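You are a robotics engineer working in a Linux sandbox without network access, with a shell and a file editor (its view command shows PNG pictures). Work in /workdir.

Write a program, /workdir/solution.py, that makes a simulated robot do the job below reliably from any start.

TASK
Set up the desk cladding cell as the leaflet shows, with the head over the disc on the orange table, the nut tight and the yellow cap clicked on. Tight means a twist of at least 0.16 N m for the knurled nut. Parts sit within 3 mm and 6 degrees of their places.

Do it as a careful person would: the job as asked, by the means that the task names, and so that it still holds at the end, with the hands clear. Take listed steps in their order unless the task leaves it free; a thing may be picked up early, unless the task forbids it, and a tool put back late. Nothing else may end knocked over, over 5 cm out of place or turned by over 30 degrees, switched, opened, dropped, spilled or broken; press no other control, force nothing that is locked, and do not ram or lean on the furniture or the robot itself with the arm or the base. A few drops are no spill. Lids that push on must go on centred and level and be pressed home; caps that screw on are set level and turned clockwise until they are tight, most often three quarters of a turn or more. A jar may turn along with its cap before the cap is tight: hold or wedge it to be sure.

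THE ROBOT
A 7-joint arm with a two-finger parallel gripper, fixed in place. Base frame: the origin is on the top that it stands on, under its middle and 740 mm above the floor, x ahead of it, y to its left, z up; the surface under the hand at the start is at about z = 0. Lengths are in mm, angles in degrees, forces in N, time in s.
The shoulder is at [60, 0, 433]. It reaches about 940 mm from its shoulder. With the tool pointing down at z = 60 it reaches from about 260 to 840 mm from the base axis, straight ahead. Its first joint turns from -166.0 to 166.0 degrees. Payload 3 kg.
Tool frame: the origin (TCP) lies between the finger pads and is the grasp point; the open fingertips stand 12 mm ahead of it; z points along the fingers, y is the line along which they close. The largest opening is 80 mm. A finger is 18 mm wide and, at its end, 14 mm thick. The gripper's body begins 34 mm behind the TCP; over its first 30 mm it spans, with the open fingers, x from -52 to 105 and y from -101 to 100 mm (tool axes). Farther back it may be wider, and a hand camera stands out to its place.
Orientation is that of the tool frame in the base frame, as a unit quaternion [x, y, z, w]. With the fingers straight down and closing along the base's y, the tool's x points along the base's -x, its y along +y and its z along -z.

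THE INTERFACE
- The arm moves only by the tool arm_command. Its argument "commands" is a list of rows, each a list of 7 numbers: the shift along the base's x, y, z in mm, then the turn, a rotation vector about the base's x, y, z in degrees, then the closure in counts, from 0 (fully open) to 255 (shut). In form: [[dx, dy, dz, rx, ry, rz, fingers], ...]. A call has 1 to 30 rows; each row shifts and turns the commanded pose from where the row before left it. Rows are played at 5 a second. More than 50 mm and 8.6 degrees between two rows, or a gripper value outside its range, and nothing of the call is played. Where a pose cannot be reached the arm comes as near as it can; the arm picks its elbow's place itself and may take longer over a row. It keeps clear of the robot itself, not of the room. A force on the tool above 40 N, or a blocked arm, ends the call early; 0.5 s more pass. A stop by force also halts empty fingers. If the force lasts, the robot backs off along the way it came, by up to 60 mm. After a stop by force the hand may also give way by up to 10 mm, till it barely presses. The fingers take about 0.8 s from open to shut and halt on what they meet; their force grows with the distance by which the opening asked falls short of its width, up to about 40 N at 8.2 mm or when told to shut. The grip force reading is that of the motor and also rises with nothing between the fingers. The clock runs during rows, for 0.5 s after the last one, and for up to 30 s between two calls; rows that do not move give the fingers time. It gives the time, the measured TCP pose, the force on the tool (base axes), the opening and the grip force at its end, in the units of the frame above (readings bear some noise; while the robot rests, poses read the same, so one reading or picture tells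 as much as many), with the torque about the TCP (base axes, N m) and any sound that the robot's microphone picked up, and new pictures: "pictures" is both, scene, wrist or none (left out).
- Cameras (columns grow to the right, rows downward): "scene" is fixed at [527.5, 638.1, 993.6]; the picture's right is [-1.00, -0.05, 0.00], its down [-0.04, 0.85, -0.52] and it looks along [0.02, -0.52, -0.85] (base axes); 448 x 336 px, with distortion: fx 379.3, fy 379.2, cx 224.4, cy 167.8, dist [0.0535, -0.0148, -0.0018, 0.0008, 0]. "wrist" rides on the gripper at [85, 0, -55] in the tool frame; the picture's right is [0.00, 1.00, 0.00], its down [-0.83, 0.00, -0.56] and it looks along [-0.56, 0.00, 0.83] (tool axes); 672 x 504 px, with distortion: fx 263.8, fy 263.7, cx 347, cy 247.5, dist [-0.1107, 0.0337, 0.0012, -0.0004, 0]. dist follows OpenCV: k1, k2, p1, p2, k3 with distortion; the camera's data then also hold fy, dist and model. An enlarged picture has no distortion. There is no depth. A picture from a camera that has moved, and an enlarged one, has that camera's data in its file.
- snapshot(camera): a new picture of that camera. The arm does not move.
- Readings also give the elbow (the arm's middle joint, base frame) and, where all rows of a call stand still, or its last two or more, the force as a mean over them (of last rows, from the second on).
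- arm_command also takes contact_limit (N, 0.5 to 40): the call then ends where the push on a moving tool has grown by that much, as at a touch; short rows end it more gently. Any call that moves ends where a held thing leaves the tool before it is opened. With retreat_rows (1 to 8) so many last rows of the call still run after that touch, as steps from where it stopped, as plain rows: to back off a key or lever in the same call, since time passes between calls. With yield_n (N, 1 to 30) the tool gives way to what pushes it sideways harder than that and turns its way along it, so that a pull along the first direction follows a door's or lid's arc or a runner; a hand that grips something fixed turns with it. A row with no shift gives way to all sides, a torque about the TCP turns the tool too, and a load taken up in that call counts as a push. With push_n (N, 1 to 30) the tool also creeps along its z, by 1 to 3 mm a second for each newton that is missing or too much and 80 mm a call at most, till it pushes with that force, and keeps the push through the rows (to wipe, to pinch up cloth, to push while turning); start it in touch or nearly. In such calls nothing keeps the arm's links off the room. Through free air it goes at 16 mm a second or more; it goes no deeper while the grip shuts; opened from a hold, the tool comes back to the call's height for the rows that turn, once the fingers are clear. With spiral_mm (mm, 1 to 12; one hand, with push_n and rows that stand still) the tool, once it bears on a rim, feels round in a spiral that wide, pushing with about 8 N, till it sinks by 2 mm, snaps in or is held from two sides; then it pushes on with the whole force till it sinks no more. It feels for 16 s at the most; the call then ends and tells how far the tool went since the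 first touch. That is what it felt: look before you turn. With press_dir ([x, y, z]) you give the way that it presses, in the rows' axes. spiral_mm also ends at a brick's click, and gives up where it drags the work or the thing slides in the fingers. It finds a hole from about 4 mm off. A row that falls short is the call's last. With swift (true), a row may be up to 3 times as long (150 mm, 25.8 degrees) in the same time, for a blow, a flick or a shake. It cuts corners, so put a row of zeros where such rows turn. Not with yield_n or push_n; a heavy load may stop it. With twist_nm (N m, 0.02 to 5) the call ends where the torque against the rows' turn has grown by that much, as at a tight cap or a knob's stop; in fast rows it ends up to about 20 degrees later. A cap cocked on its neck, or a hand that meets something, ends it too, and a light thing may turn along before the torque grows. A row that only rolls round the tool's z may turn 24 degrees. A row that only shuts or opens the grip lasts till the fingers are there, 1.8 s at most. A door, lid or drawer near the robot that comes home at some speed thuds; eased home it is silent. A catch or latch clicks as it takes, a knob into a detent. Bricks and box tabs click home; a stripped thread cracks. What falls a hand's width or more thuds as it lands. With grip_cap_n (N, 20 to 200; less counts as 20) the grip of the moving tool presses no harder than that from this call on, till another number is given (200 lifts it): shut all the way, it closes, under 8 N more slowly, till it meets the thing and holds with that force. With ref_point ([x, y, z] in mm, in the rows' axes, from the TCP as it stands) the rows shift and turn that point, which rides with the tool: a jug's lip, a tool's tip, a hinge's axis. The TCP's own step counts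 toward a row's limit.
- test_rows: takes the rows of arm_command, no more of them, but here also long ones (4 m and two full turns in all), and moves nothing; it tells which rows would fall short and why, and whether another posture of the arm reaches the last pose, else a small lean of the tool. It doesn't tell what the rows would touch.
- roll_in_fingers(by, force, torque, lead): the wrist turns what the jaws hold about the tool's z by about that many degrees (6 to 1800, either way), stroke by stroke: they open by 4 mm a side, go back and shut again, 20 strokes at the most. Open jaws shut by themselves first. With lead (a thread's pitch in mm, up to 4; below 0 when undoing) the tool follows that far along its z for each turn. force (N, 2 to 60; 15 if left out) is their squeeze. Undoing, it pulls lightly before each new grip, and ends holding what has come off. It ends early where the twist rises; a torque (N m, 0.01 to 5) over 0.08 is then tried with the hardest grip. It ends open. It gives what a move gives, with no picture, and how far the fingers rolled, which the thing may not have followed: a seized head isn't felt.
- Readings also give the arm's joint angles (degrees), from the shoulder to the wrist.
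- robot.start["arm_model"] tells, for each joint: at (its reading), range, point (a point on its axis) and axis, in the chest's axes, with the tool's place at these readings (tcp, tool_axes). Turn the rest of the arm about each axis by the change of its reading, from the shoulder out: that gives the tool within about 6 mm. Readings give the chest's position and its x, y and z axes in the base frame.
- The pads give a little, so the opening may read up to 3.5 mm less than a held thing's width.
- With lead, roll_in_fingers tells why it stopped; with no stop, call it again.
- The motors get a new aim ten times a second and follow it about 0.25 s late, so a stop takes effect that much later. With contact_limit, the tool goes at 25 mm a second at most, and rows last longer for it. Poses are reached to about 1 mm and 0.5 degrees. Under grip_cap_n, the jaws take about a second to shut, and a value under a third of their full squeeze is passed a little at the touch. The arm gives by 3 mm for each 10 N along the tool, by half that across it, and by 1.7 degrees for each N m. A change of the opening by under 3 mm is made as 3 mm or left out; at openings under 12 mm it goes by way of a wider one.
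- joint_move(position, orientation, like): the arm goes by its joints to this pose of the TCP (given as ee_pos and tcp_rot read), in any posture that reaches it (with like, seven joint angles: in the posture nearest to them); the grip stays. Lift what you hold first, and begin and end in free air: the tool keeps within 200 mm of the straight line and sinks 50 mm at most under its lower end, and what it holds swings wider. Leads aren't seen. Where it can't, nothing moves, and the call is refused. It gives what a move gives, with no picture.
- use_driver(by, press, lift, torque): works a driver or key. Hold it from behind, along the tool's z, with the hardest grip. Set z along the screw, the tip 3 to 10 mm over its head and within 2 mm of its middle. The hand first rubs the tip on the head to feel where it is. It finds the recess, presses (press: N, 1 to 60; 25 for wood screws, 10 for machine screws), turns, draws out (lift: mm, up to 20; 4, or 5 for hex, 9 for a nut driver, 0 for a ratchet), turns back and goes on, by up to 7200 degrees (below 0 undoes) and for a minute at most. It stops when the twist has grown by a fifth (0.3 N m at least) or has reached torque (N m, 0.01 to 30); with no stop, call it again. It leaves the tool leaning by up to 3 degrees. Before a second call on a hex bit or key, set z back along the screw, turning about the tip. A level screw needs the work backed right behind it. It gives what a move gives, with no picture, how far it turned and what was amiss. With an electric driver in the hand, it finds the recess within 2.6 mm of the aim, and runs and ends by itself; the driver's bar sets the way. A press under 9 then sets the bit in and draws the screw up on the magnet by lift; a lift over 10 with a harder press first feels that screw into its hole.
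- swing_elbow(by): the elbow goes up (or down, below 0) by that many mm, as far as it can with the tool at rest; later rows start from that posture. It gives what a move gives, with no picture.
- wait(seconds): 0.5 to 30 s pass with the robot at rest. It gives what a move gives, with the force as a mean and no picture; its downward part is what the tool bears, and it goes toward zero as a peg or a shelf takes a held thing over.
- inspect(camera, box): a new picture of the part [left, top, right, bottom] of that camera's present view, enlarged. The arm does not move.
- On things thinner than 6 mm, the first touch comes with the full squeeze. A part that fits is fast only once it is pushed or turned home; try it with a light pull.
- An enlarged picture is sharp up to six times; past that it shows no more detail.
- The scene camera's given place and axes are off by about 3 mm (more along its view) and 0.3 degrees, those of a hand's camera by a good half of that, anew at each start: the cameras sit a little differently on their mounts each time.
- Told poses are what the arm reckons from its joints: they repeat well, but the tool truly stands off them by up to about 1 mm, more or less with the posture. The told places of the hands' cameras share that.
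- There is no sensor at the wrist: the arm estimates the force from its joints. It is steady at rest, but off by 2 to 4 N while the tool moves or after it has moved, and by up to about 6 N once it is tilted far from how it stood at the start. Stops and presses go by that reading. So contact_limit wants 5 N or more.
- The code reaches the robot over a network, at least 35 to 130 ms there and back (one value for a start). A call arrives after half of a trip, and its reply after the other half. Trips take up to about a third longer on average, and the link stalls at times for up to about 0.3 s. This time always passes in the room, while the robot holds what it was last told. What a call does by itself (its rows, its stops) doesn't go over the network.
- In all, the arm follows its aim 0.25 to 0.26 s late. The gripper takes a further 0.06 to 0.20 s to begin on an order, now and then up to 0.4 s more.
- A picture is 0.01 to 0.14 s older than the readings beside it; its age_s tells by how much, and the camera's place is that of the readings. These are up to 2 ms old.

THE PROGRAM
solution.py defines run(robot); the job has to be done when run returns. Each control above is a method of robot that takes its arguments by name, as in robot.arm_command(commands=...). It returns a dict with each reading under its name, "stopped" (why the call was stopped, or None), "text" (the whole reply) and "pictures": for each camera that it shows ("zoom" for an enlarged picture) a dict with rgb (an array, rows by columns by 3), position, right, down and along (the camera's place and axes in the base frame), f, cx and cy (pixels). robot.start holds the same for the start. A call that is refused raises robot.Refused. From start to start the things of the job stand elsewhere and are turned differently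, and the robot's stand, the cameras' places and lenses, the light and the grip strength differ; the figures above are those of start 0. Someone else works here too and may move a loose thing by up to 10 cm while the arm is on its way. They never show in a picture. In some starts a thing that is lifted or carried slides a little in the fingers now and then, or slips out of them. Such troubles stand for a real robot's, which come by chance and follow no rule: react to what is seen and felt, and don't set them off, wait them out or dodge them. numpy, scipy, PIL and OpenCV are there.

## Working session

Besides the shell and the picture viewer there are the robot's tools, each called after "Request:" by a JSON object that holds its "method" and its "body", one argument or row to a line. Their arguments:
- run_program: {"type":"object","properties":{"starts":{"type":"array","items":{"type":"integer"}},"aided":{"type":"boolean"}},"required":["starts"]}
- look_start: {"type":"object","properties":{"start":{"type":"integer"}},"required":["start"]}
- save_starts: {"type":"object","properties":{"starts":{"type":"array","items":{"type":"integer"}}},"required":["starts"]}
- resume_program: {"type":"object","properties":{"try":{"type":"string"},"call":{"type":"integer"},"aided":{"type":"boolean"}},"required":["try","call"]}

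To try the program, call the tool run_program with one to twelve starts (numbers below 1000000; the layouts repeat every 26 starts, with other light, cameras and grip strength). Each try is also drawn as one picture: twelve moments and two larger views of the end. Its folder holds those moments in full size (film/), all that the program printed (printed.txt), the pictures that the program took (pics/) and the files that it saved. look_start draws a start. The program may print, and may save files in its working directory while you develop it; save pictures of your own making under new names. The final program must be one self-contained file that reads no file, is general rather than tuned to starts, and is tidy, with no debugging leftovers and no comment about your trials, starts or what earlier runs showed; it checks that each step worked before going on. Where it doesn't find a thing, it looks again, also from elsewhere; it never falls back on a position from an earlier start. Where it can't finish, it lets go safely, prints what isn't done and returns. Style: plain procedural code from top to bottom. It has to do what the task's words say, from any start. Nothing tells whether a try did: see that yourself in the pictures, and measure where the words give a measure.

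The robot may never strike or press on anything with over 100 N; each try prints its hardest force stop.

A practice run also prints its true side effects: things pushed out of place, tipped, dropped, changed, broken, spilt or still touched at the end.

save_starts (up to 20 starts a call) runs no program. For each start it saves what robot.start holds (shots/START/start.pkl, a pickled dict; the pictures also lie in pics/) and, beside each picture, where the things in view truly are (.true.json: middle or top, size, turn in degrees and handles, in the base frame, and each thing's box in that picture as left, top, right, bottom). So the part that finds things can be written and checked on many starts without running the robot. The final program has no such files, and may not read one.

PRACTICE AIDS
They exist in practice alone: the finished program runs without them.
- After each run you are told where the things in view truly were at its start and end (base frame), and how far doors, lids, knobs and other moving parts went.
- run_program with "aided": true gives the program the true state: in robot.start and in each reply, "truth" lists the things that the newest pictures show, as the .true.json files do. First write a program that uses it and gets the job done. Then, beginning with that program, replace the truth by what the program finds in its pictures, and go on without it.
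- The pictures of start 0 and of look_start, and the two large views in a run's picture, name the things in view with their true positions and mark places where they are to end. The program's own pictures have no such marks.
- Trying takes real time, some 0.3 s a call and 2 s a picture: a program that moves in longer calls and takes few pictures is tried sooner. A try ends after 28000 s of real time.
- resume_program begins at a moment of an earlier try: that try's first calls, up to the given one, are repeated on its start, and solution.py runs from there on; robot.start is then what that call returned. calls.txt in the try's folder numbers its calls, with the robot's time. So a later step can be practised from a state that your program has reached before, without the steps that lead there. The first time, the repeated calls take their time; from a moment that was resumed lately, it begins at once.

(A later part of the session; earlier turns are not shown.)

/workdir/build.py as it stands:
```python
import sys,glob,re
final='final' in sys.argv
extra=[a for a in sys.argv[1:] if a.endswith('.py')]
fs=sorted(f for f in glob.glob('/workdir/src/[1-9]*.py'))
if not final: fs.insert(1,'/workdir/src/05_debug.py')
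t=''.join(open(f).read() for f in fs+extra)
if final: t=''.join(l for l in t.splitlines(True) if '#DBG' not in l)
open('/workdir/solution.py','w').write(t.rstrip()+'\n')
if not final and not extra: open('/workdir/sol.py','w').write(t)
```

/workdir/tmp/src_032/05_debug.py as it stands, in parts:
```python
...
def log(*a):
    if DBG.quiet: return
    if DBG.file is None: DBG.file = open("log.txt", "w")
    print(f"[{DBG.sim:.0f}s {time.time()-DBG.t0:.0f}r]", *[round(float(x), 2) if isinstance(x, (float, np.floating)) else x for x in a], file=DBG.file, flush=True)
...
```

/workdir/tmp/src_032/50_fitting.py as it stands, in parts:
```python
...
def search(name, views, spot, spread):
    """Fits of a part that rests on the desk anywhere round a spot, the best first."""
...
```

Request:
{"method": "run_program", "body": {
  "starts": [112,113,114,115,116,117,118,119,120,121,122,123]
}}

```text
start 112: the program ran to its end; ended at 1174 s after 657 calls; force stops 0; side effects: none; picture: runs/033_start112/film.png
truly, at the start (base frame, mm): workpiece disc middle [655.0, 485.0, 9.0], turned 45.0 degrees; small die block middle [644.0, 303.0, 12.0], turned 6.0 degrees; height collar middle [422.0, 330.0, 11.0], turned 133.0 degrees; head arm middle [737.0, 245.0, 11.0], turned -42.0 degrees; powder nozzle middle [672.0, 46.0, 43.0], turned -137.0 degrees; head body middle [824.0, 154.0, 24.0], turned 68.0 degrees; lens barrel middle [411.0, 222.0, 22.0], turned -129.0 degrees; green screen panel middle [348.0, -112.0, 69.0], turned -45.0 degrees; green screen panel middle [308.0, -151.0, 69.0], turned -45.0 degrees; green screen panel middle [388.0, -72.0, 69.0], turned -45.0 degrees; gold spatter guard middle [427.0, -32.0, 32.0], turned -45.0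 degrees; knurled nut middle [628.0, 9.0, 8.0], turned 49.0 degrees; yellow dust cap middle [483.0, 301.0, 8.0], turned 97.0 degrees
truly, at the end (base frame, mm): workpiece disc middle [549.0, 142.0, 47.0], turned 45.0 degrees; small die block middle [492.0, 85.0, 50.0], turned 45.0 degrees; height collar middle [606.0, 85.0, 111.0], turned 112.0 degrees; head arm middle [577.0, 113.0, 132.0], turned -135.0 degrees; powder nozzle middle [549.0, 141.0, 111.0], turned 14.0 degrees; head body middle [548.0, 141.0, 168.0], turned -55.0 degrees; lens barrel middle [547.0, 141.0, 204.0], turned -171.0 degrees; green screen panel middle [606.0, 29.0, 71.0], turned -135.0 degrees; green screen panel middle [463.0, 26.0, 71.0], turned -45.0 degrees; green screen panel middle [614.0, 175.0, 71.0], turned -45.0 degrees; gold spatter guard middle [467.0, 168.0, 34.0], turned -135.0 degrees; knurled nut middle [605.0, 85.0, 152.0], turned -72.0 degrees; yellow dust cap middle [547.0, 142.0, 226.0], turned -151.0 degrees
The cell is set up.

start 113: the program ran to its end; ended at 854 s after 464 calls; force stops 0; side effects: none; picture: runs/033_start113/film.png
truly, at the start (base frame, mm): workpiece disc middle [247.0, 453.0, 9.0], turned -1.0 degrees; small die block middle [71.0, 638.0, 12.0], turned 1.0 degrees; height collar middle [414.0, 254.0, 11.0], turned -125.0 degrees; head arm middle [300.0, 765.0, 11.0], turned 132.0 degrees; powder nozzle middle [146.0, 407.0, 43.0], turned -18.0 degrees; head body middle [426.0, 547.0, 24.0], turned 28.0 degrees; lens barrel middle [141.0, 642.0, 22.0], turned -53.0 degrees; green screen panel middle [275.0, 17.0, 69.0], turned 0.0 degrees; green screen panel middle [275.0, -39.0, 69.0], turned 0.0 degrees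; green screen panel middle [275.0, 73.0, 69.0], turned 0.0 degrees; gold spatter guard middle [275.0, 129.0, 32.0], turned 0.0 degrees; knurled nut middle [196.0, 571.0, 8.0], turned -72.0 degrees; yellow dust cap middle [107.0, 401.0, 8.0], turned -48.0 degrees; leaflet middle [581.0, 572.0, 133.0], turned -91.0 degrees
truly, at the end (base frame, mm): workpiece disc middle [238.0, 338.0, 47.0], turned 64.0 degrees; small die block middle [238.0, 258.0, 50.0], turned -90.0 degrees; height collar middle [318.0, 338.0, 111.0], turned 169.0 degrees; head arm middle [278.0, 338.0, 132.0], turned -90.0 degrees; powder nozzle middle [239.0, 338.0, 111.0], turned 52.0 degrees; head body middle [238.0, 338.0, 168.0], turned 72.0 degrees; lens barrel middle [238.0, 338.0, 204.0], turned -56.0 degrees; green screen panel middle [358.0, 301.0, 71.0], turned -90.0 degrees; green screen panel middle [260.0, 195.0, 71.0], turned 0.0 degrees; green screen panel middle [260.0, 405.0, 71.0], turned -180.0 degrees; gold spatter guard middle [162.0, 299.0, 34.0], turned -90.0 degrees; knurled nut middle [318.0, 338.0, 152.0], turned 76.0 degrees; yellow dust cap middle [237.0, 338.0, 226.0], turned -33.0 degrees
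The cell is set up.

start 114: the program ran to its end; ended at 850 s after 446 calls; force stops 0; side effects: none; picture: runs/033_start114/film.png
truly, at the start (base frame, mm): workpiece disc middle [397.0, 470.0, 9.0], turned -131.0 degrees; small die block middle [568.0, 486.0, 12.0], turned -95.0 degrees; height collar middle [142.0, 379.0, 11.0], turned 36.0 degrees; head arm middle [266.0, 313.0, 11.0], turned 69.0 degrees; powder nozzle middle [392.0, 180.0, 43.0], turned -88.0 degrees; lens barrel middle [478.0, 142.0, 22.0], turned -113.0 degrees; green screen panel middle [833.0, 325.0, 69.0], turned 90.0 degrees; green screen panel middle [889.0, 325.0, 69.0], turned 90.0 degrees; green screen panel middle [777.0, 325.0, 69.0], turned 90.0 degrees; gold spatter guard middle [721.0, 325.0, 32.0], turned 90.0 degrees; knurled nut middle [389.0, 76.0, 8.0], turned 69.0 degrees; yellow dust cap middle [253.0, 234.0, 8.0], turned -37.0 degrees
truly, at the end (base frame, mm): workpiece disc middle [512.0, 289.0, 47.0], turned -115.0 degrees; small die block middle [592.0, 288.0, 50.0], turned 0.0 degrees; head arm middle [513.0, 328.0, 132.0], turned 1.0 degrees; powder nozzle middle [513.0, 289.0, 111.0], turned -76.0 degrees; head body middle [514.0, 287.0, 168.0], turned 47.0 degrees; lens barrel middle [514.0, 285.0, 204.0], turned 126.0 degrees; green screen panel middle [550.0, 408.0, 71.0], turned -180.0 degrees; green screen panel middle [655.0, 311.0, 71.0], turned 90.0 degrees; green screen panel middle [445.0, 309.0, 71.0], turned -90.0 degrees; gold spatter guard middle [551.0, 212.0, 34.0], turned 180.0 degrees; knurled nut middle [512.0, 368.0, 152.0], turned 71.0 degrees; yellow dust cap middle [514.0, 285.0, 226.0], turned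 -149.0 degrees
The cell is set up.

start 115: the program ran to its end; ended at 807 s after 435 calls; force stops 0; side effects: none; picture: runs/033_start115/film.png
truly, at the start (base frame, mm): workpiece disc middle [750.0, 309.0, 9.0], turned -146.0 degrees; small die block middle [420.0, 329.0, 12.0], turned -114.0 degrees; height collar middle [553.0, -98.0, 11.0], turned 15.0 degrees; head arm middle [628.0, 151.0, 11.0], turned -28.0 degrees; powder nozzle middle [738.0, 51.0, 43.0], turned -19.0 degrees; head body middle [528.0, 92.0, 24.0], turned -33.0 degrees; lens barrel middle [778.0, 181.0, 22.0], turned -77.0 degrees; green screen panel middle [206.0, -253.0, 69.0], turned -45.0 degrees; green screen panel middle [167.0, -293.0, 69.0], turned -45.0 degrees; green screen panel middle [246.0, -214.0, 69.0], turned -45.0 degrees; gold spatter guard middle [286.0, -174.0, 32.0], turned -45.0 degrees; knurled nut middle [548.0, 174.0, 8.0], turned 14.0 degrees; yellow dust cap middle [432.0, 251.0, 8.0], turned -21.0 degrees
truly, at the end (base frame, mm): workpiece disc middle [407.0, 0.0, 47.0], turned 78.0 degrees; small die block middle [350.0, -57.0, 50.0], turned -135.0 degrees; height collar middle [464.0, -56.0, 111.0], turned -152.0 degrees; head arm middle [436.0, -28.0, 132.0], turned -136.0 degrees; powder nozzle middle [408.0, 0.0, 112.0], turned -22.0 degrees; head body middle [408.0, 0.0, 169.0], turned -33.0 degrees; lens barrel middle [408.0, 0.0, 205.0], turned -62.0 degrees; green screen panel middle [465.0, -112.0, 71.0], turned -135.0 degrees; green screen panel middle [322.0, -117.0, 71.0], turned -45.0 degrees; green screen panel middle [471.0, 31.0, 71.0], turned -45.0 degrees; gold spatter guard middle [326.0, 26.0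, 34.0], turned -135.0 degrees; knurled nut middle [464.0, -57.0, 152.0], turned -4.0 degrees; yellow dust cap middle [407.0, 1.0, 226.0], turned 30.0 degrees
The cell is set up.

start 116: the program ran to its end; ended at 932 s after 508 calls; force stops 0; side effects: none; picture: runs/033_start116/film.png
truly, at the start (base frame, mm): workpiece disc middle [402.0, 328.0, 9.0], turned 147.0 degrees; small die block middle [589.0, 442.0, 12.0], turned 34.0 degrees; height collar middle [611.0, 2.0, 11.0], turned 18.0 degrees; head arm middle [703.0, 297.0, 11.0], turned -44.0 degrees; powder nozzle middle [737.0, 154.0, 43.0], turned 131.0 degrees; head body middle [688.0, 497.0, 24.0], turned 110.0 degrees; lens barrel middle [564.0, 190.0, 22.0], turned -102.0 degrees; green screen panel middle [277.0, -112.0, 69.0], turned -45.0 degrees; green screen panel middle [238.0, -151.0, 69.0], turned -45.0 degrees; green screen panel middle [317.0, -72.0, 69.0], turned -45.0 degrees; gold spatter guard middle [356.0, -32.0, 32.0], turned -45.0 degrees; knurled nut middle [785.0, 369.0, 8.0], turned 98.0 degrees; yellow dust cap middle [560.0, 325.0, 8.0], turned -160.0 degrees
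truly, at the end (base frame, mm): workpiece disc middle [478.0, 141.0, 47.0], turned -26.0 degrees; small die block middle [421.0, 85.0, 50.0], turned -135.0 degrees; height collar middle [534.0, 86.0, 111.0], turned -118.0 degrees; head arm middle [506.0, 113.0, 132.0], turned -135.0 degrees; powder nozzle middle [479.0, 142.0, 111.0], turned 103.0 degrees; head body middle [478.0, 142.0, 168.0], turned -111.0 degrees; lens barrel middle [477.0, 142.0, 204.0], turned -147.0 degrees; green screen panel middle [536.0, 30.0, 71.0], turned -135.0 degrees; green screen panel middle [393.0, 25.0, 71.0], turned -45.0 degrees; green screen panel middle [541.0, 174.0, 71.0], turned 135.0 degrees; gold spatter guard middle [397.0, 168.0, 34.0], turned -135.0 degrees; knurled nut middle [535.0, 85.0, 152.0], turned -127.0 degrees; yellow dust cap middle [477.0, 143.0, 226.0], turned 84.0 degrees
The cell is set up.

start 117: the program ran to its end; ended at 1080 s after 542 calls; force stops 0; side effects: none; picture: runs/033_start117/film.png
truly, at the start (base frame, mm): workpiece disc middle [168.0, 755.0, 9.0], turned -117.0 degrees; small die block middle [458.0, 407.0, 12.0], turned -14.0 degrees; height collar middle [152.0, 492.0, 11.0], turned -75.0 degrees; head arm middle [325.0, 646.0, 11.0], turned 14.0 degrees; powder nozzle middle [470.0, 502.0, 43.0], turned -16.0 degrees; head body middle [245.0, 574.0, 24.0], turned 95.0 degrees; lens barrel middle [313.0, 503.0, 22.0], turned 74.0 degrees; green screen panel middle [325.0, 67.0, 69.0], turned 0.0 degrees; green screen panel middle [325.0, 11.0, 69.0], turned 0.0 degrees; green screen panel middle [325.0, 123.0, 69.0], turned 0.0 degrees; gold spatter guard middle [325.0, 179.0, 32.0], turned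 0.0 degrees; knurled nut middle [329.0, 779.0, 8.0], turned 178.0 degrees; yellow dust cap middle [403.0, 722.0, 8.0], turned 88.0 degrees
truly, at the end (base frame, mm): workpiece disc middle [288.0, 388.0, 47.0], turned 93.0 degrees; small die block middle [288.0, 308.0, 50.0], turned 90.0 degrees; height collar middle [368.0, 387.0, 111.0], turned 163.0 degrees; head arm middle [328.0, 388.0, 132.0], turned -90.0 degrees; powder nozzle middle [289.0, 388.0, 111.0], turned 163.0 degrees; head body middle [288.0, 389.0, 168.0], turned 103.0 degrees; lens barrel middle [288.0, 389.0, 204.0], turned 42.0 degrees; green screen panel middle [408.0, 350.0, 71.0], turned -90.0 degrees; green screen panel middle [311.0, 245.0, 71.0], turned 0.0 degrees; green screen panel middle [311.0, 455.0, 71.0], turned 0.0 degrees; gold spatter guard middle [212.0, 350.0, 34.0], turned -90.0 degrees; knurled nut middle [368.0, 388.0, 152.0], turned 14.0 degrees; yellow dust cap middle [288.0, 389.0, 226.0], turned -148.0 degrees
The cell is set up.

start 118: the program ran to its end; ended at 875 s after 480 calls; force stops 0; side effects: none; picture: runs/033_start118/film.png
truly, at the start (base frame, mm): workpiece disc middle [582.0, 191.0, 9.0], turned -104.0 degrees; small die block middle [509.0, -122.0, 12.0], turned -32.0 degrees; height collar middle [672.0, 285.0, 11.0], turned 124.0 degrees; head arm middle [788.0, 280.0, 11.0], turned -41.0 degrees; powder nozzle middle [556.0, 330.0, 43.0], turned -89.0 degrees; head body middle [607.0, 394.0, 24.0], turned 173.0 degrees; lens barrel middle [840.0, 235.0, 22.0], turned 119.0 degrees; green screen panel middle [242.0, -218.0, 69.0], turned -45.0 degrees; green screen panel middle [202.0, -257.0, 69.0],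 turned -45.0 degrees; green screen panel middle [281.0, -178.0, 69.0], turned -45.0 degrees; gold spatter guard middle [321.0, -138.0, 32.0], turned -45.0 degrees; knurled nut middle [396.0, 217.0, 8.0], turned -65.0 degrees; yellow dust cap middle [573.0, 100.0, 8.0], turned 95.0 degrees
truly, at the end (base frame, mm): workpiece disc middle [443.0, 36.0, 47.0], turned -49.0 degrees; small die block middle [386.0, -22.0, 53.0], turned 45.0 degrees; height collar middle [500.0, -21.0, 111.0], turned 147.0 degrees; head arm middle [471.0, 7.0, 132.0], turned -135.0 degrees; powder nozzle middle [443.0, 34.0, 111.0], turned 166.0 degrees; head body middle [442.0, 35.0, 168.0], turned 147.0 degrees; lens barrel middle [441.0, 35.0, 204.0], turned -80.0 degrees; green screen panel middle [500.0, -77.0, 71.0], turned -135.0 degrees; green screen panel middle [357.0, -81.0, 71.0], turned -45.0 degrees; green screen panel middle [506.0, 67.0, 71.0], turned -45.0 degrees; gold spatter guard middle [362.0, 62.0, 34.0], turned -135.0 degrees; knurled nut middle [499.0, -21.0, 152.0], turned -86.0 degrees; yellow dust cap middle [441.0, 35.0, 226.0], turned -4.0 degrees
The cell is set up.

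start 119: the program ran to its end; ended at 983 s after 511 calls; force stops 0; side effects: none; picture: runs/033_start119/film.png
truly, at the start (base frame, mm): workpiece disc middle [472.0, 122.0, 9.0], turned -117.0 degrees; small die block middle [163.0, 355.0, 12.0], turned 10.0 degrees; height collar middle [93.0, 404.0, 11.0], turned 14.0 degrees; head arm middle [312.0, 654.0, 11.0], turned -162.0 degrees; powder nozzle middle [237.0, 449.0, 43.0], turned 179.0 degrees; head body middle [480.0, 530.0, 24.0], turned 157.0 degrees; lens barrel middle [490.0, 261.0, 22.0], turned 98.0 degrees; green screen panel middle [325.0, -33.0, 69.0], turned 0.0 degrees; green screen panel middle [325.0, -89.0, 69.0], turned 0.0 degrees; green screen panel middle [325.0, 23.0, 69.0], turned 0.0 degrees; gold spatter guard middle [325.0, 79.0, 32.0], turned 0.0 degrees; knurled nut middle [474.0, 606.0, 8.0], turned 110.0 degrees; yellow dust cap middle [244.0, 468.0, 8.0], turned 151.0 degrees; leaflet middle [631.0, 569.0, 133.0], turned -89.0 degrees
truly, at the end (base frame, mm): workpiece disc middle [288.0, 288.0, 47.0], turned 23.0 degrees; small die block middle [288.0, 208.0, 50.0], turned 90.0 degrees; height collar middle [368.0, 288.0, 111.0], turned -157.0 degrees; head arm middle [328.0, 288.0, 132.0], turned -90.0 degrees; powder nozzle middle [289.0, 289.0, 111.0], turned 76.0 degrees; head body middle [288.0, 289.0, 168.0], turned -91.0 degrees; lens barrel middle [288.0, 289.0, 204.0], turned -133.0 degrees; green screen panel middle [410.0, 251.0, 71.0], turned -90.0 degrees; green screen panel middle [309.0, 145.0, 71.0], turned 0.0 degrees; green screen panel middle [309.0, 355.0, 71.0], turned 0.0 degrees; gold spatter guard middle [212.0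, 251.0, 34.0], turned -90.0 degrees; knurled nut middle [368.0, 288.0, 152.0], turned 162.0 degrees; yellow dust cap middle [287.0, 289.0, 226.0], turned -122.0 degrees
The cell is set up.

start 120: the program ran to its end; ended at 818 s after 434 calls; force stops 0; side effects: none; picture: runs/033_start120/film.png
truly, at the start (base frame, mm): workpiece disc middle [460.0, 218.0, 9.0], turned 89.0 degrees; small die block middle [555.0, 186.0, 12.0], turned -58.0 degrees; height collar middle [809.0, 267.0, 11.0], turned -167.0 degrees; head arm middle [598.0, 342.0, 11.0], turned 105.0 degrees; powder nozzle middle [603.0, 104.0, 43.0], turned 85.0 degrees; head body middle [577.0, -129.0, 24.0], turned -32.0 degrees; lens barrel middle [667.0, 241.0, 22.0], turned -111.0 degrees; green screen panel middle [242.0, -218.0, 69.0], turned -45.0 degrees; green screen panel middle [202.0, -257.0, 69.0], turned -45.0 degrees; green screen panel middle [281.0, -178.0, 69.0], turned -45.0 degrees; gold spatter guard middle [321.0, -138.0, 32.0], turned -45.0 degrees; knurled nut middle [325.0, 127.0, 8.0], turned -154.0 degrees; yellow dust cap middle [831.0, 156.0, 8.0], turned -149.0 degrees
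truly, at the end (base frame, mm): workpiece disc middle [443.0, 35.0, 47.0], turned -171.0 degrees; small die block middle [386.0, -21.0, 50.0], turned 45.0 degrees; height collar middle [499.0, -21.0, 111.0], turned -45.0 degrees; head arm middle [471.0, 7.0, 132.0], turned -135.0 degrees; powder nozzle middle [444.0, 35.0, 111.0], turned 141.0 degrees; head body middle [443.0, 36.0, 168.0], turned 69.0 degrees; lens barrel middle [442.0, 36.0, 204.0], turned 171.0 degrees; green screen panel middle [500.0, -77.0, 71.0], turned -135.0 degrees; green screen panel middle [357.0, -81.0, 71.0], turned -45.0 degrees; green screen panel middle [506.0, 67.0, 71.0], turned -45.0 degrees; gold spatter guard middle [362.0, 62.0, 34.0], turned -135.0 degrees; knurled nut middle [499.0, -21.0, 152.0], turned -123.0 degrees; yellow dust cap middle [441.0, 36.0, 226.0], turned 38.0 degrees
The cell is set up.

start 121: the program ran to its end; ended at 1198 s after 627 calls; force stops 1, the hardest at 40 N; side effects: none; picture: runs/033_start121/film.png
truly, at the start (base frame, mm): workpiece disc middle [148.0, 368.0, 9.0], turned 104.0 degrees; small die block middle [28.0, 628.0, 12.0], turned 118.0 degrees; height collar middle [108.0, 558.0, 11.0], turned -2.0 degrees; head arm middle [302.0, 664.0, 11.0], turned -6.0 degrees; powder nozzle middle [185.0, 501.0, 43.0], turned -119.0 degrees; head body middle [277.0, 539.0, 24.0], turned 98.0 degrees; lens barrel middle [519.0, 365.0, 22.0], turned 41.0 degrees; green screen panel middle [325.0, 67.0, 69.0], turned 0.0 degrees; green screen panel middle [325.0, 11.0, 69.0], turned 0.0 degrees; green screen panel middle [325.0, 123.0, 69.0], turned 0.0 degrees; gold spatter guard middle [325.0, 179.0, 32.0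], turned 0.0 degrees; knurled nut middle [174.0, 706.0, 8.0], turned -24.0 degrees; yellow dust cap middle [361.0, 769.0, 8.0], turned -161.0 degrees
truly, at the end (base frame, mm): workpiece disc middle [289.0, 388.0, 47.0], turned 75.0 degrees; small die block middle [288.0, 308.0, 53.0], turned 90.0 degrees; height collar middle [368.0, 388.0, 111.0], turned -25.0 degrees; head arm middle [328.0, 388.0, 132.0], turned -90.0 degrees; powder nozzle middle [288.0, 388.0, 111.0], turned -166.0 degrees; head body middle [287.0, 388.0, 168.0], turned 93.0 degrees; lens barrel middle [287.0, 389.0, 204.0], turned -11.0 degrees; green screen panel middle [408.0, 351.0, 71.0], turned -90.0 degrees; green screen panel middle [309.0, 245.0, 71.0], turned 0.0 degrees; green screen panel middle [310.0, 455.0, 71.0], turned 0.0 degrees; gold spatter guard middle [212.0, 349.0, 34.0], turned -90.0 degrees; knurled nut middle [368.0, 388.0, 152.0], turned 19.0 degrees; yellow dust cap middle [287.0, 389.0, 226.0], turned -20.0 degrees
The cell is set up.

start 122: the program ran to its end; ended at 887 s after 471 calls; force stops 0; side effects: none; picture: runs/033_start122/film.png
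truly, at the start (base frame, mm): workpiece disc middle [774.0, -277.0, 9.0], turned -86.0 degrees; small die block middle [655.0, -167.0, 12.0], turned 88.0 degrees; height collar middle [515.0, 24.0, 11.0], turned -14.0 degrees; head arm middle [754.0, -58.0, 11.0], turned -140.0 degrees; powder nozzle middle [536.0, -347.0, 43.0], turned 100.0 degrees; head body middle [684.0, -255.0, 24.0], turned -171.0 degrees; lens barrel middle [536.0, -103.0, 22.0], turned -52.0 degrees; green screen panel middle [117.0, -275.0, 69.0], turned -90.0 degrees; green screen panel middle [61.0, -275.0, 69.0], turned -90.0 degrees; green screen panel middle [173.0, -275.0, 69.0], turned -90.0 degrees; gold spatter guard middle [229.0, -275.0, 32.0], turned -90.0 degrees; knurled nut middle [810.0, -211.0, 8.0], turned -69.0 degrees; yellow dust cap middle [778.0, -334.0, 8.0], turned -27.0 degrees
truly, at the end (base frame, mm): workpiece disc middle [438.0, -238.0, 47.0], turned 0.0 degrees; small die block middle [358.0, -238.0, 50.0], turned 0.0 degrees; height collar middle [438.0, -318.0, 111.0], turned 9.0 degrees; head arm middle [438.0, -278.0, 132.0], turned 180.0 degrees; powder nozzle middle [439.0, -239.0, 111.0], turned 105.0 degrees; head body middle [439.0, -238.0, 168.0], turned -109.0 degrees; lens barrel middle [440.0, -238.0, 204.0], turned -160.0 degrees; green screen panel middle [399.0, -358.0, 71.0], turned -180.0 degrees; green screen panel middle [295.0, -260.0, 71.0], turned -90.0 degrees; green screen panel middle [505.0, -261.0, 71.0], turned -90.0 degrees; gold spatter guard middle [399.0, -162.0, 34.0], turned 180.0 degrees; knurled nut middle [438.0, -318.0, 152.0], turned 107.0 degrees; yellow dust cap middle [440.0, -237.0, 226.0], turned 116.0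 degrees
The cell is set up.

start 123: the program ran to its end; ended at 3 s after 3 calls; force stops 0; side effects: none; picture: runs/033_start123/film.png
truly, at the start (base frame, mm): workpiece disc middle [420.0, 580.0, 9.0], turned -30.0 degrees; small die block middle [283.0, 306.0, 12.0], turned -112.0 degrees; height collar middle [76.0, 309.0, 11.0], turned 97.0 degrees; head arm middle [282.0, 480.0, 11.0], turned -10.0 degrees; powder nozzle middle [476.0, 336.0, 43.0], turned 1.0 degrees; head body middle [193.0, 339.0, 24.0], turned -61.0 degrees; lens barrel middle [111.0, 400.0, 22.0], turned -65.0 degrees; green screen panel middle [325.0, -133.0, 69.0], turned 0.0 degrees; green screen panel middle [325.0, -189.0, 69.0], turned 0.0 degrees; green screen panel middle [325.0, -77.0, 69.0], turned 0.0 degrees; gold spatter guard middle [325.0, -21.0, 32.0], turned 0.0 degrees; knurled nut middle [160.0, 597.0, 8.0], turned 151.0 degrees; yellow dust cap middle [494.0, 352.0, 8.0], turned -131.0 degrees; leaflet middle [624.0, 440.0, 133.0], turned -90.0 degrees
truly, at the end (base frame, mm): workpiece disc middle [420.0, 580.0, 9.0], turned -30.0 degrees; small die block middle [283.0, 306.0, 12.0], turned -112.0 degrees; height collar middle [76.0, 309.0, 11.0], turned 97.0 degrees; head arm middle [282.0, 480.0, 11.0], turned -10.0 degrees; powder nozzle middle [476.0, 336.0, 43.0], turned 1.0 degrees; head body middle [193.0, 339.0, 24.0], turned -61.0 degrees; lens barrel middle [111.0, 400.0, 22.0], turned -65.0 degrees; green screen panel middle [325.0, -133.0, 69.0], turned 0.0 degrees; green screen panel middle [325.0, -189.0, 69.0], turned 0.0 degrees; green screen panel middle [325.0, -77.0, 69.0], turned 0.0 degrees; gold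 spatter guard middle [325.0, -21.0, 32.0], turned 0.0 degrees; knurled nut middle [160.0, 597.0, 8.0], turned 151.0 degrees; yellow dust cap middle [494.0, 352.0, 8.0], turned -131.0 degrees
Gave up: there is no clear way for the arm
Not done: disc, block, collar, arm, nut, nozzle, body, lens, cap, panel 1, panel 2, panel 3, guard
```

```bash
cd /workdir; ls runs/033_start118/ runs/033_start118/film; ls runs/033_start118/pics | head -8; ls runs/033_start118/pics | wc -l; sed -n 50,90p runs/033_start118/calls.txt | cut -c1-200
```

```text
runs/033_start118/:
calls.txt
film
film.png
pics
printed.txt
solution.py

runs/033_start118/film:
00_0s.png
01_25s.png
02_71s.png
03_93s.png
04_121s.png
05_151s.png
06_215s.png
07_267s.png
08_442s.png
09_550s.png
10_760s.png
11_875s.png
000_scene.json
000_scene.png
000_wrist.json
000_wrist.png
002_wrist.json
002_wrist.png
005_zoom.json
005_zoom.png
268
50 67.6 s joint_move
51 67.8 s inspect
52 67.9 s inspect
53 70.6 s arm_command
54 70.7 s inspect
55 70.9 s inspect
56 72.4 s arm_command
57 73.2 s arm_command
58 74.0 s arm_command
59 76.3 s arm_command
60 77.2 s arm_command
61 78.4 s arm_command
62 80.0 s arm_command
63 80.1 s inspect
64 81.6 s arm_command
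65 82.8 s joint_move
66 84.2 s joint_move
67 85.2 s joint_move
68 86.3 s joint_move
69 87.3 s joint_move
70 87.4 s inspect
71 89.8 s arm_command
72 90.0 s inspect
73 91.9 s arm_command
74 93.3 s arm_command
75 94.8 s arm_command
76 98.6 s joint_move
77 99.9 s joint_move
78 101.2 s joint_move
79 102.6 s joint_move
80 103.8 s joint_move
81 103.9 s inspect
82 104.0 s inspect
83 106.7 s arm_command
84 106.8 s inspect
85 106.9 s inspect
86 108.4 s arm_command
87 109.3 s arm_command
88 110.1 s arm_command
89 111.7 s arm_command
90 112.9 s arm_command
```

View /workdir/runs/033_start118/film.png

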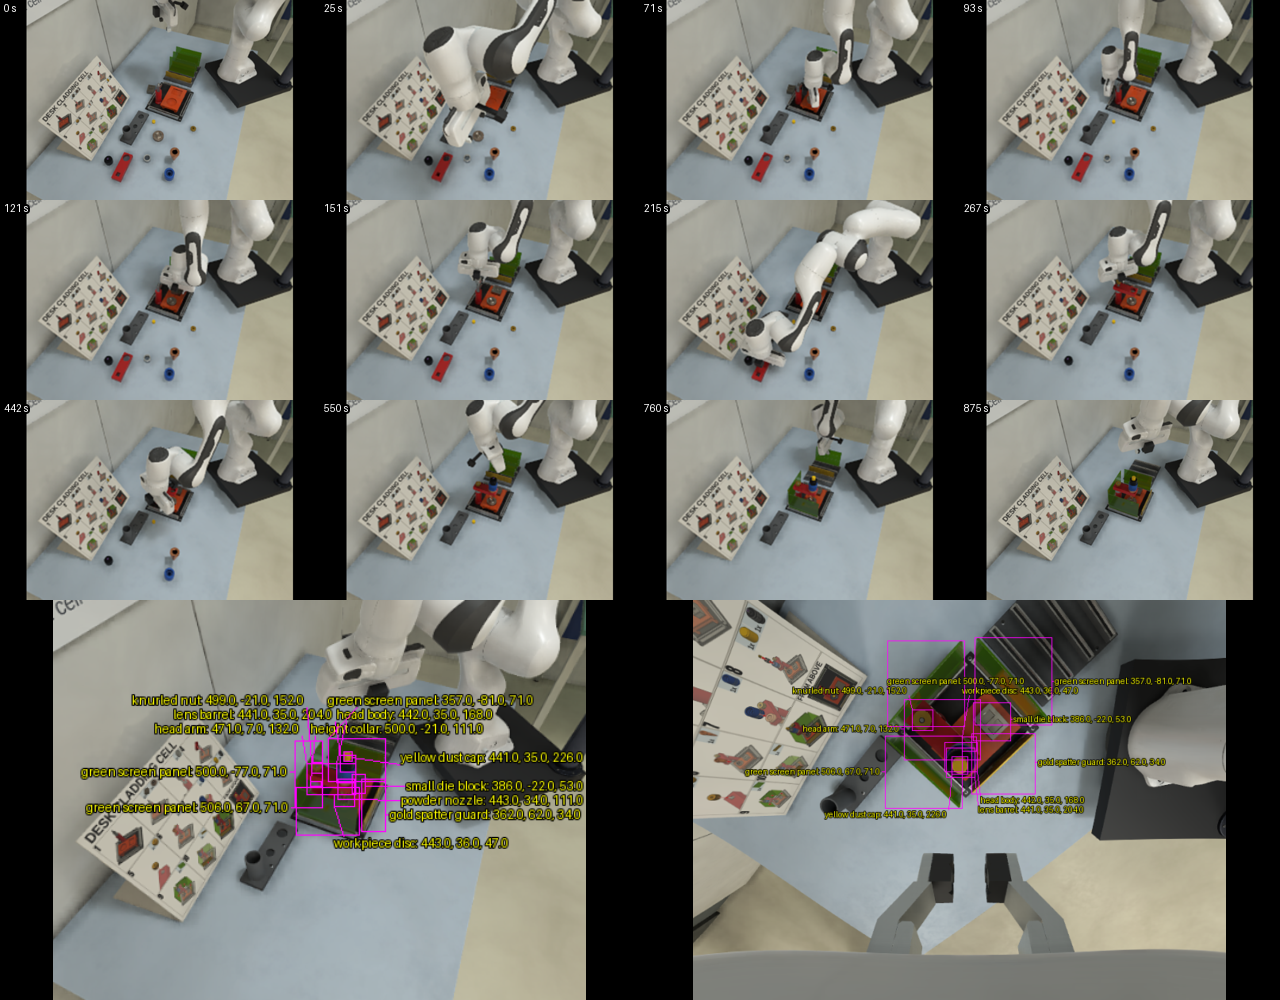

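```bash
cd /workdir && sed -n 88,135p runs/033_start118/calls.txt | awk '{printf "%s %s %s | ", $1,$2,$4}'; echo; ls runs/033_start118/pics | grep png | sed -n 28,60p | tr '\n' ' '; cat runs/033_start118/pics/081_zoom.json; cat mont.py
```

```text
88 110.1 arm_command | 89 111.7 arm_command | 90 112.9 arm_command | 91 121.3 arm_command | 92 122.1 arm_command | 93 123.3 arm_command | 94 125.0 arm_command | 95 125.1 inspect | 96 128.2 arm_command | 97 131.2 joint_move | 98 132.6 joint_move | 99 133.9 joint_move | 100 135.2 joint_move | 101 136.6 joint_move | 102 136.7 inspect | 103 139.1 arm_command | 104 139.2 inspect | 105 141.0 arm_command | 106 142.2 arm_command | 107 143.6 arm_command | 108 144.7 joint_move | 109 146.3 joint_move | 110 147.9 joint_move | 111 148.0 inspect | 112 148.1 inspect | 113 151.2 arm_command | 114 151.4 inspect | 115 151.5 inspect | 116 153.4 arm_command | 117 154.2 arm_command | 118 155.1 arm_command | 119 161.7 arm_command | 120 163.8 arm_command | 121 164.6 arm_command | 122 165.8 arm_command | 123 167.4 arm_command | 124 167.5 inspect | 125 171.2 arm_command | 126 172.3 joint_move | 127 174.4 joint_move | 128 176.4 joint_move | 129 176.5 inspect | 130 178.8 arm_command | 131 178.9 inspect | 132 180.8 arm_command | 133 182.5 arm_command | 134 183.8 arm_command | 135 185.7 arm_command | 
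060_zoom.png 061_zoom.png 064_zoom.png 065_zoom.png 074_zoom.png 083_zoom.png 085_zoom.png 096_zoom.png 098_zoom.png 100_zoom.png 101_zoom.png 113_zoom.png 122_zoom.png 124_zoom.png 132_zoom.png 133_zoom.png 136_zoom.png 137_zoom.png 147_zoom.png 153_zoom.png 155_zoom.png 165_zoom.png 167_zoom.png 169_zoom.png 171_zoom.png 173_zoom.png 176_zoom.png 180_zoom.png 182_zoom.png 190_zoom.png 191_zoom.png 194_zoom.png 195_zoom.png import sys, cv2, numpy as np
def mont(files, out, cols=3, scale=1.0, label=True):
    ims=[cv2.imread(f) if isinstance(f,str) else f for f in files]
    ims=[cv2.resize(i,None,fx=scale,fy=scale,interpolation=cv2.INTER_CUBIC if scale>1 else cv2.INTER_AREA) for i in ims]
    h=max(i.shape[0] for i in ims); w=max(i.shape[1] for i in ims)
    rows=(len(ims)+cols-1)//cols
    M=np.zeros((rows*h,cols*w,3),np.uint8)
    for k,i in enumerate(ims):
        y,x=(k//cols)*h,(k%cols)*w
        M[y:y+i.shape[0],x:x+i.shape[1]]=i
        if label and isinstance(files[k],str): cv2.putText(M,'/'.join(files[k].split('/')[-3:]),(x+2,y+12),cv2.FONT_HERSHEY_SIMPLEX,0.4,(255,255,0),1)
    cv2.imwrite(out,M)
if __name__=='__main__':
    mont(sys.argv[4:],sys.argv[1],int(sys.argv[2]),float(sys.argv[3]))cat: runs/033_start118/pics/081_zoom.json: No such file or directory
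```

```bash
cd /workdir && P=runs/033_start118/pics; python3 mont.py tmp/m.png 3 0.7 $P/083_zoom.png $P/085_zoom.png $P/096_zoom.png $P/098_zoom.png $P/100_zoom.png $P/101_zoom.png $P/113_zoom.png $P/122_zoom.png $P/132_zoom.png; cat $P/113_zoom.json
```

```text
{"position": [326.5, -83.2, 175.9], "right": [-0.7072, 0.707, 0.0058], "down": [0.5862, 0.5818, 0.5638], "along": [0.3952, 0.4021, -0.8259], "f": 958.2, "cx": 326.2, "cy": 262.5, "age_s": 0.024}
```

View /workdir/tmp/m.png

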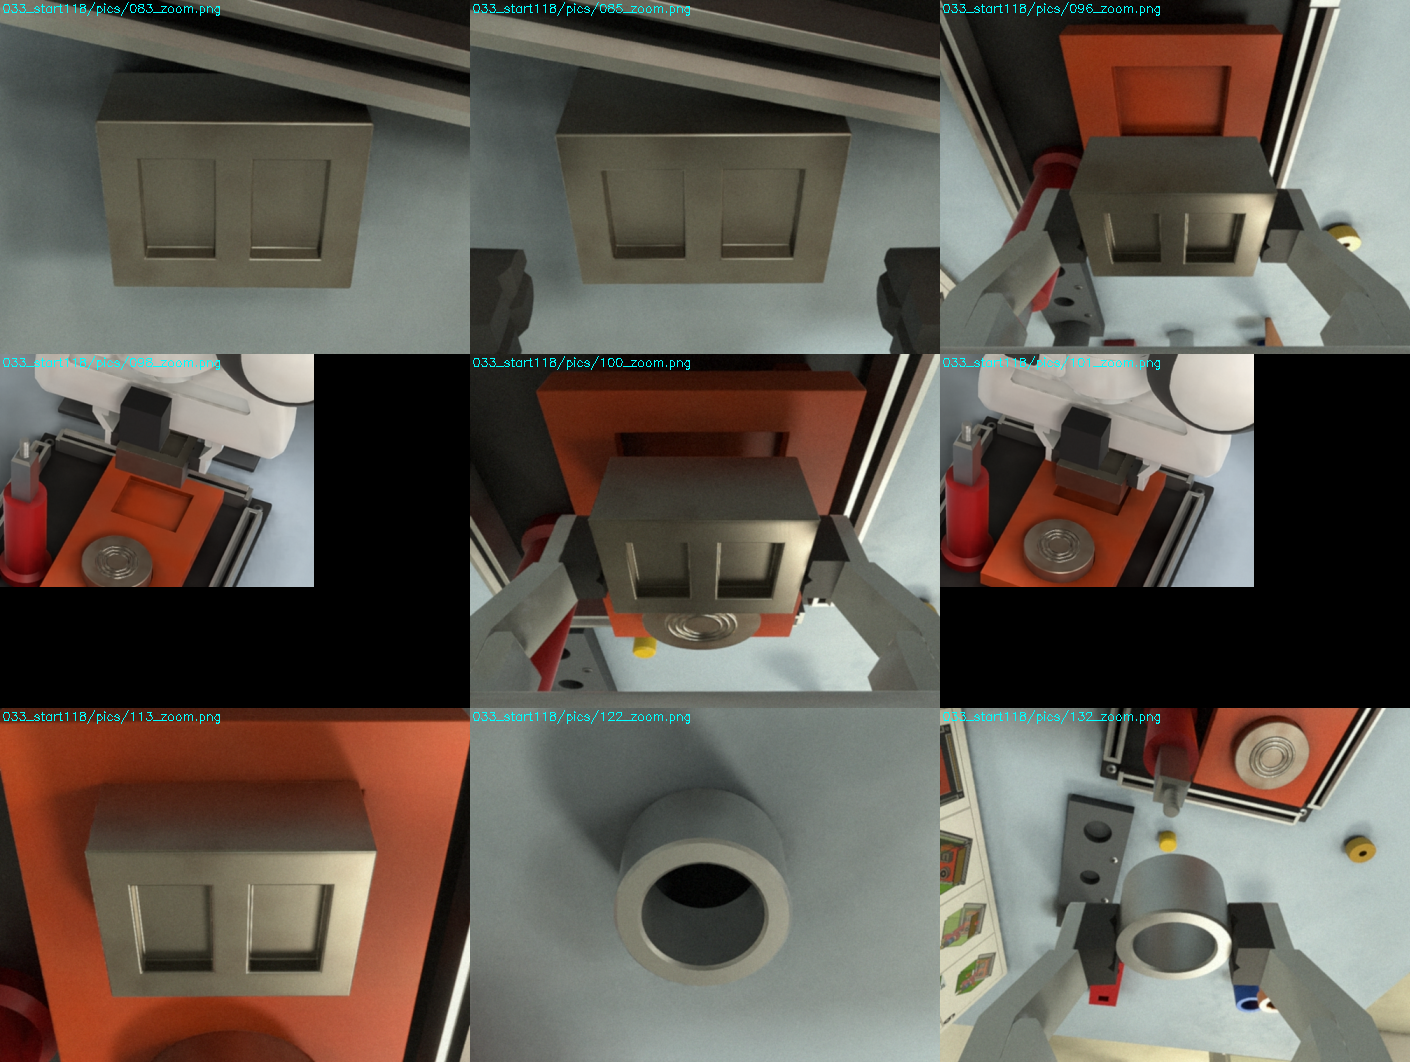

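```bash
cd /workdir && python3 build.py && cat off.py | sed -n 1,70p; python3 - <<'E'
import glob,re,collections,numpy as np
d=collections.defaultdict(list)
for f in sorted(glob.glob('runs/0[23][0-9]_*/log.txt')):
    held=None; seq=[]; sp=''
    for l in open(f):
        m=re.search(r'\] held (\w+)',l)
        if m: held=m[1]; seq=[]; sp=''
        m=re.search(r'\] short \[(.*?)\]',l)
        if m: seq.append(m[1].split()[2])
        if 'since the first touch' in l: sp='spiral '+('40N' if '40 N' in l else '')
        m=re.search(r'\] seated (disc|block) ([\d.]+) ([\d.]+) (.*)',l)
        if m and seq: d[m[1]].append((f.split('/')[1],seq,sp,m[2],m[3],m[4][-12:])); seq=[]
for k,v in d.items():
    print(k,len(v),'clean',np.sort([float(r[1][0]) for r in v if float(r[1][0])<2]))
    for r in v:
        if float(r[1][0])>=2: print('  ',*r)
E
```

```text
import glob, json, pickle, time, sys
import sol
from sol import *
NAMES={'workpiece disc':'disc','small die block':'block','height collar':'collar','head arm':'arm','knurled nut':'nut','powder nozzle':'nozzle','head body':'body','lens barrel':'lens','yellow dust cap':'cap','gold spatter guard':'guard','leaflet':'leaflet'}
DBG.file=sys.stdout; DBG.save=False
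def unslim(d):
    v=SimpleNamespace(**d); v.soft=cv2.GaussianBlur(v.rgb.astype(np.float32)+20,(0,0),0.8); v.level=np.percentile(v.soft.mean(2),75); v.mask=None; v.slack=getattr(v,"slack",0); return v
def truth(n):
    out={}
    for cam in 'scene','wrist':
        j=json.load(open(f'shots/{n}/pics/000_{cam}.true.json'))
        for t in (j['things'] if isinstance(j,dict) else j):
            if t['name'] in NAMES: out[NAMES[t['name']]]=t
    return out
def load(n):
    d=pickle.load(open(sorted(glob.glob(f'runs/00[678]_start{n}/data.pkl'))[-1],'rb'))
    start=pickle.load(open(f'shots/{n}/start.pkl','rb'))
    q=DBG.quiet; DBG.quiet=True; begin(SimpleNamespace(start=start)); DBG.quiet=q
    return SimpleNamespace(C=d['C'],first=unslim(d['first']),calib=[unslim(v) for v in d['calib']],survey=[unslim(v) for v in d['survey']],truth=truth(n))
def draw(view,items,scale=1):
    im=cv2.resize(view.rgb[...,::-1].copy(),None,fx=scale,fy=scale,interpolation=cv2.INTER_CUBIC)
    for name,T in items.items():
        if name=='stand': continue
        P,_=edges_in_view(view,name,T)
        for u,v in np.round((project(view,apply(T,P))+.5)*scale-.5).astype(int): im[v,u]=(0,255,0); im[min(v+1,im.shape[0]-1),u]=(255,0,255)
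    return im
STARTS=[0,1,2,3,4,5,7,8,9,10,12,15,17]
def prep(n):
    d=load(n); S.things['cell']=d.C
    r=fit('cell',d.C,d.calib,[20,20,.3,.3,.3,5],12,mount_doubt=2.5); C=r.T; S.mount_error=r.mount_error
    C=pose([*C[:2,3],0],turn(Z,np.degrees(np.arctan2(C[1,0],C[0,0]))))
    for k in 'cell','plate','rack','holder': S.things[k]=C
    for k,T in zip(['guard']+PANELS,RACK_SLOTS): S.things[k]=C@T
    for v in d.survey+[d.first]: v.T=v.told@nudge(S.mount_error)
    d.C=C; return d
def true_pose(name,t):
    R=turn(Z,t['yaw'])@turn(X,t['tilt'])
    return pose(np.array(t['centre'])-R@middle(SHAPES[name]),R)

def run_view(run,k,opening=80):
    f=glob.glob(f'runs/{run}/pics/{k:03d}_*.json')[0]; j=json.load(open(f)); j['rgb']=cv2.imread(f[:-4]+'png')[...,::-1]
    S.opening=opening; return make_view(j,'scene' not in f)
def run_begin(run):
    n=int(run.split('start')[1])%26; start=pickle.load(open(f'shots/{n}/start.pkl','rb'))
    q=DBG.quiet; DBG.quiet=True; begin(SimpleNamespace(start=start)); DBG.quiet=q
    S.things=pickle.load(open(f'runs/{run}/things.pkl','rb')); S.cell=S.things['cell']
disc 51 clean [-0.45 -0.41 -0.29 -0.27 -0.24 -0.24 -0.14 -0.13 -0.13 -0.11 -0.05 -0.01
  0.06  0.07  0.09  0.09  0.1   0.12  0.12  0.12  0.17  0.17  0.17  0.21
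  0.23  0.23  0.23  0.24  0.24  0.25  0.3   0.32  0.4   0.4   0.41  0.41
  0.47  0.47  0.5   0.52  0.52  0.53  0.53  0.54  0.72  0.72  0.73  0.93]
   021_start11 ['4.73', '0.23'] spiral  0.84 1.33 ] tilt 0/1.3
   026_start22 ['4.51', '-0.7'] spiral  0.84 0.19 unseen
   029_start52 ['5.95', '0.35', '0.35']  0.25 1.4 ] tilt 0/1.4
block 52 clean [-0.88 -0.76 -0.68 -0.54 -0.31 -0.28 -0.26 -0.25 -0.22 -0.21 -0.18 -0.17
 -0.15 -0.12 -0.11 -0.07 -0.04  0.05  0.1   0.11  0.12  0.16  0.28]
   021_start11 ['5.31', '2.'] spiral 40N 2.08 5.4 ] tilt 6/5.4
   021_start11 ['4.94', '-0.46'] spiral  1.02 0.2 ] tilt 0/0.2
   021_start14 ['5.86', '-1.54'] spiral 40N 1.07 0.65 ] tilt 0/0.6
   021_start6 ['4.94', '-0.25'] spiral  1.95 0.86 ] tilt 0/0.8
   022_start16 ['5.91', '-0.39'] spiral  0.4 0.51 ] tilt 0/0.1
   022_start6 ['5.52', '-0.58'] spiral  1.08 0.88 ] tilt 0/0.8
   022_start8 ['5.9', '-0.1'] spiral  0.55 0.34 ] tilt 0/0.3
   023_start29 ['5.83', '-0.61'] spiral  1.31 0.32 ] tilt 0/0.3
   023_start35 ['5.21', '-0.14'] spiral  0.32 0.38 ] tilt 0/0.4
   023_start38 ['6.14', '-0.94'] spiral  1.44 0.9 ] tilt 0/0.9
   023_start45 ['5.16', '-0.65'] spiral  3.07 0.82 ] tilt 0/0.4
   025_start10 ['4.65', '-1.04'] spiral  1.08 0.56 ] tilt 0/0.4
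   025_start11 ['5.', '-0.18'] spiral  0.22 0.38 ] tilt 0/0.3
   025_start2 ['5.67', '0.18'] spiral  1.38 0.53 ] tilt 0/0.3
   025_start9 ['6.3', '0.3'] spiral  1.65 0.37 ] tilt 0/0.4
   026_start21 ['5.32', '-0.37'] spiral  0.64 0.39 unseen
   026_start22 ['5.19', '-0.5'] spiral  0.93 0.48 unseen
   026_start23 ['5.5', '-0.3'] spiral 40N 0.59 0.22 unseen
   029_start30 ['5.69', '5.6', '-0.61'] spiral  0.56 1.02 ] tilt 0/1.0
   029_start46 ['5.21', '3.62', '-1.17'] spiral  0.19 0.48 ] tilt 0/0.3
   029_start54 ['5.31', '5.11', '-1.11'] spiral  0.56 0.6 ] tilt 0/0.5
   032_start101 ['5.49', '-0.31', '-0.31']  0.73 0.35 ] tilt 0/0.3
   032_start104 ['5.88', '5.58', '0.46'] spiral 40N 0.36 0.04 ] tilt 0/0.0
   032_start105 ['5.42', '5.42', '-0.68'] spiral  0.71 0.27 ] tilt 0/0.3
   032_start106 ['5.7', '5.29', '-0.28'] spiral  0.95 0.93 ] tilt 0/0.9
   032_start108 ['5.62', '5.52', '-0.28'] spiral  0.9 0.92 ] tilt 0/0.6
   032_start109 ['6.24', '0.04', '0.04']  0.42 0.49 ] tilt 0/0.5
   032_start111 ['4.1', '2.8', '2.8']  1.94 5.4 ] tilt 6/5.4
   032_start111 ['5.2', '4.2', '-0.69'] spiral  1.02 0.45 ] tilt 0/0.4
```

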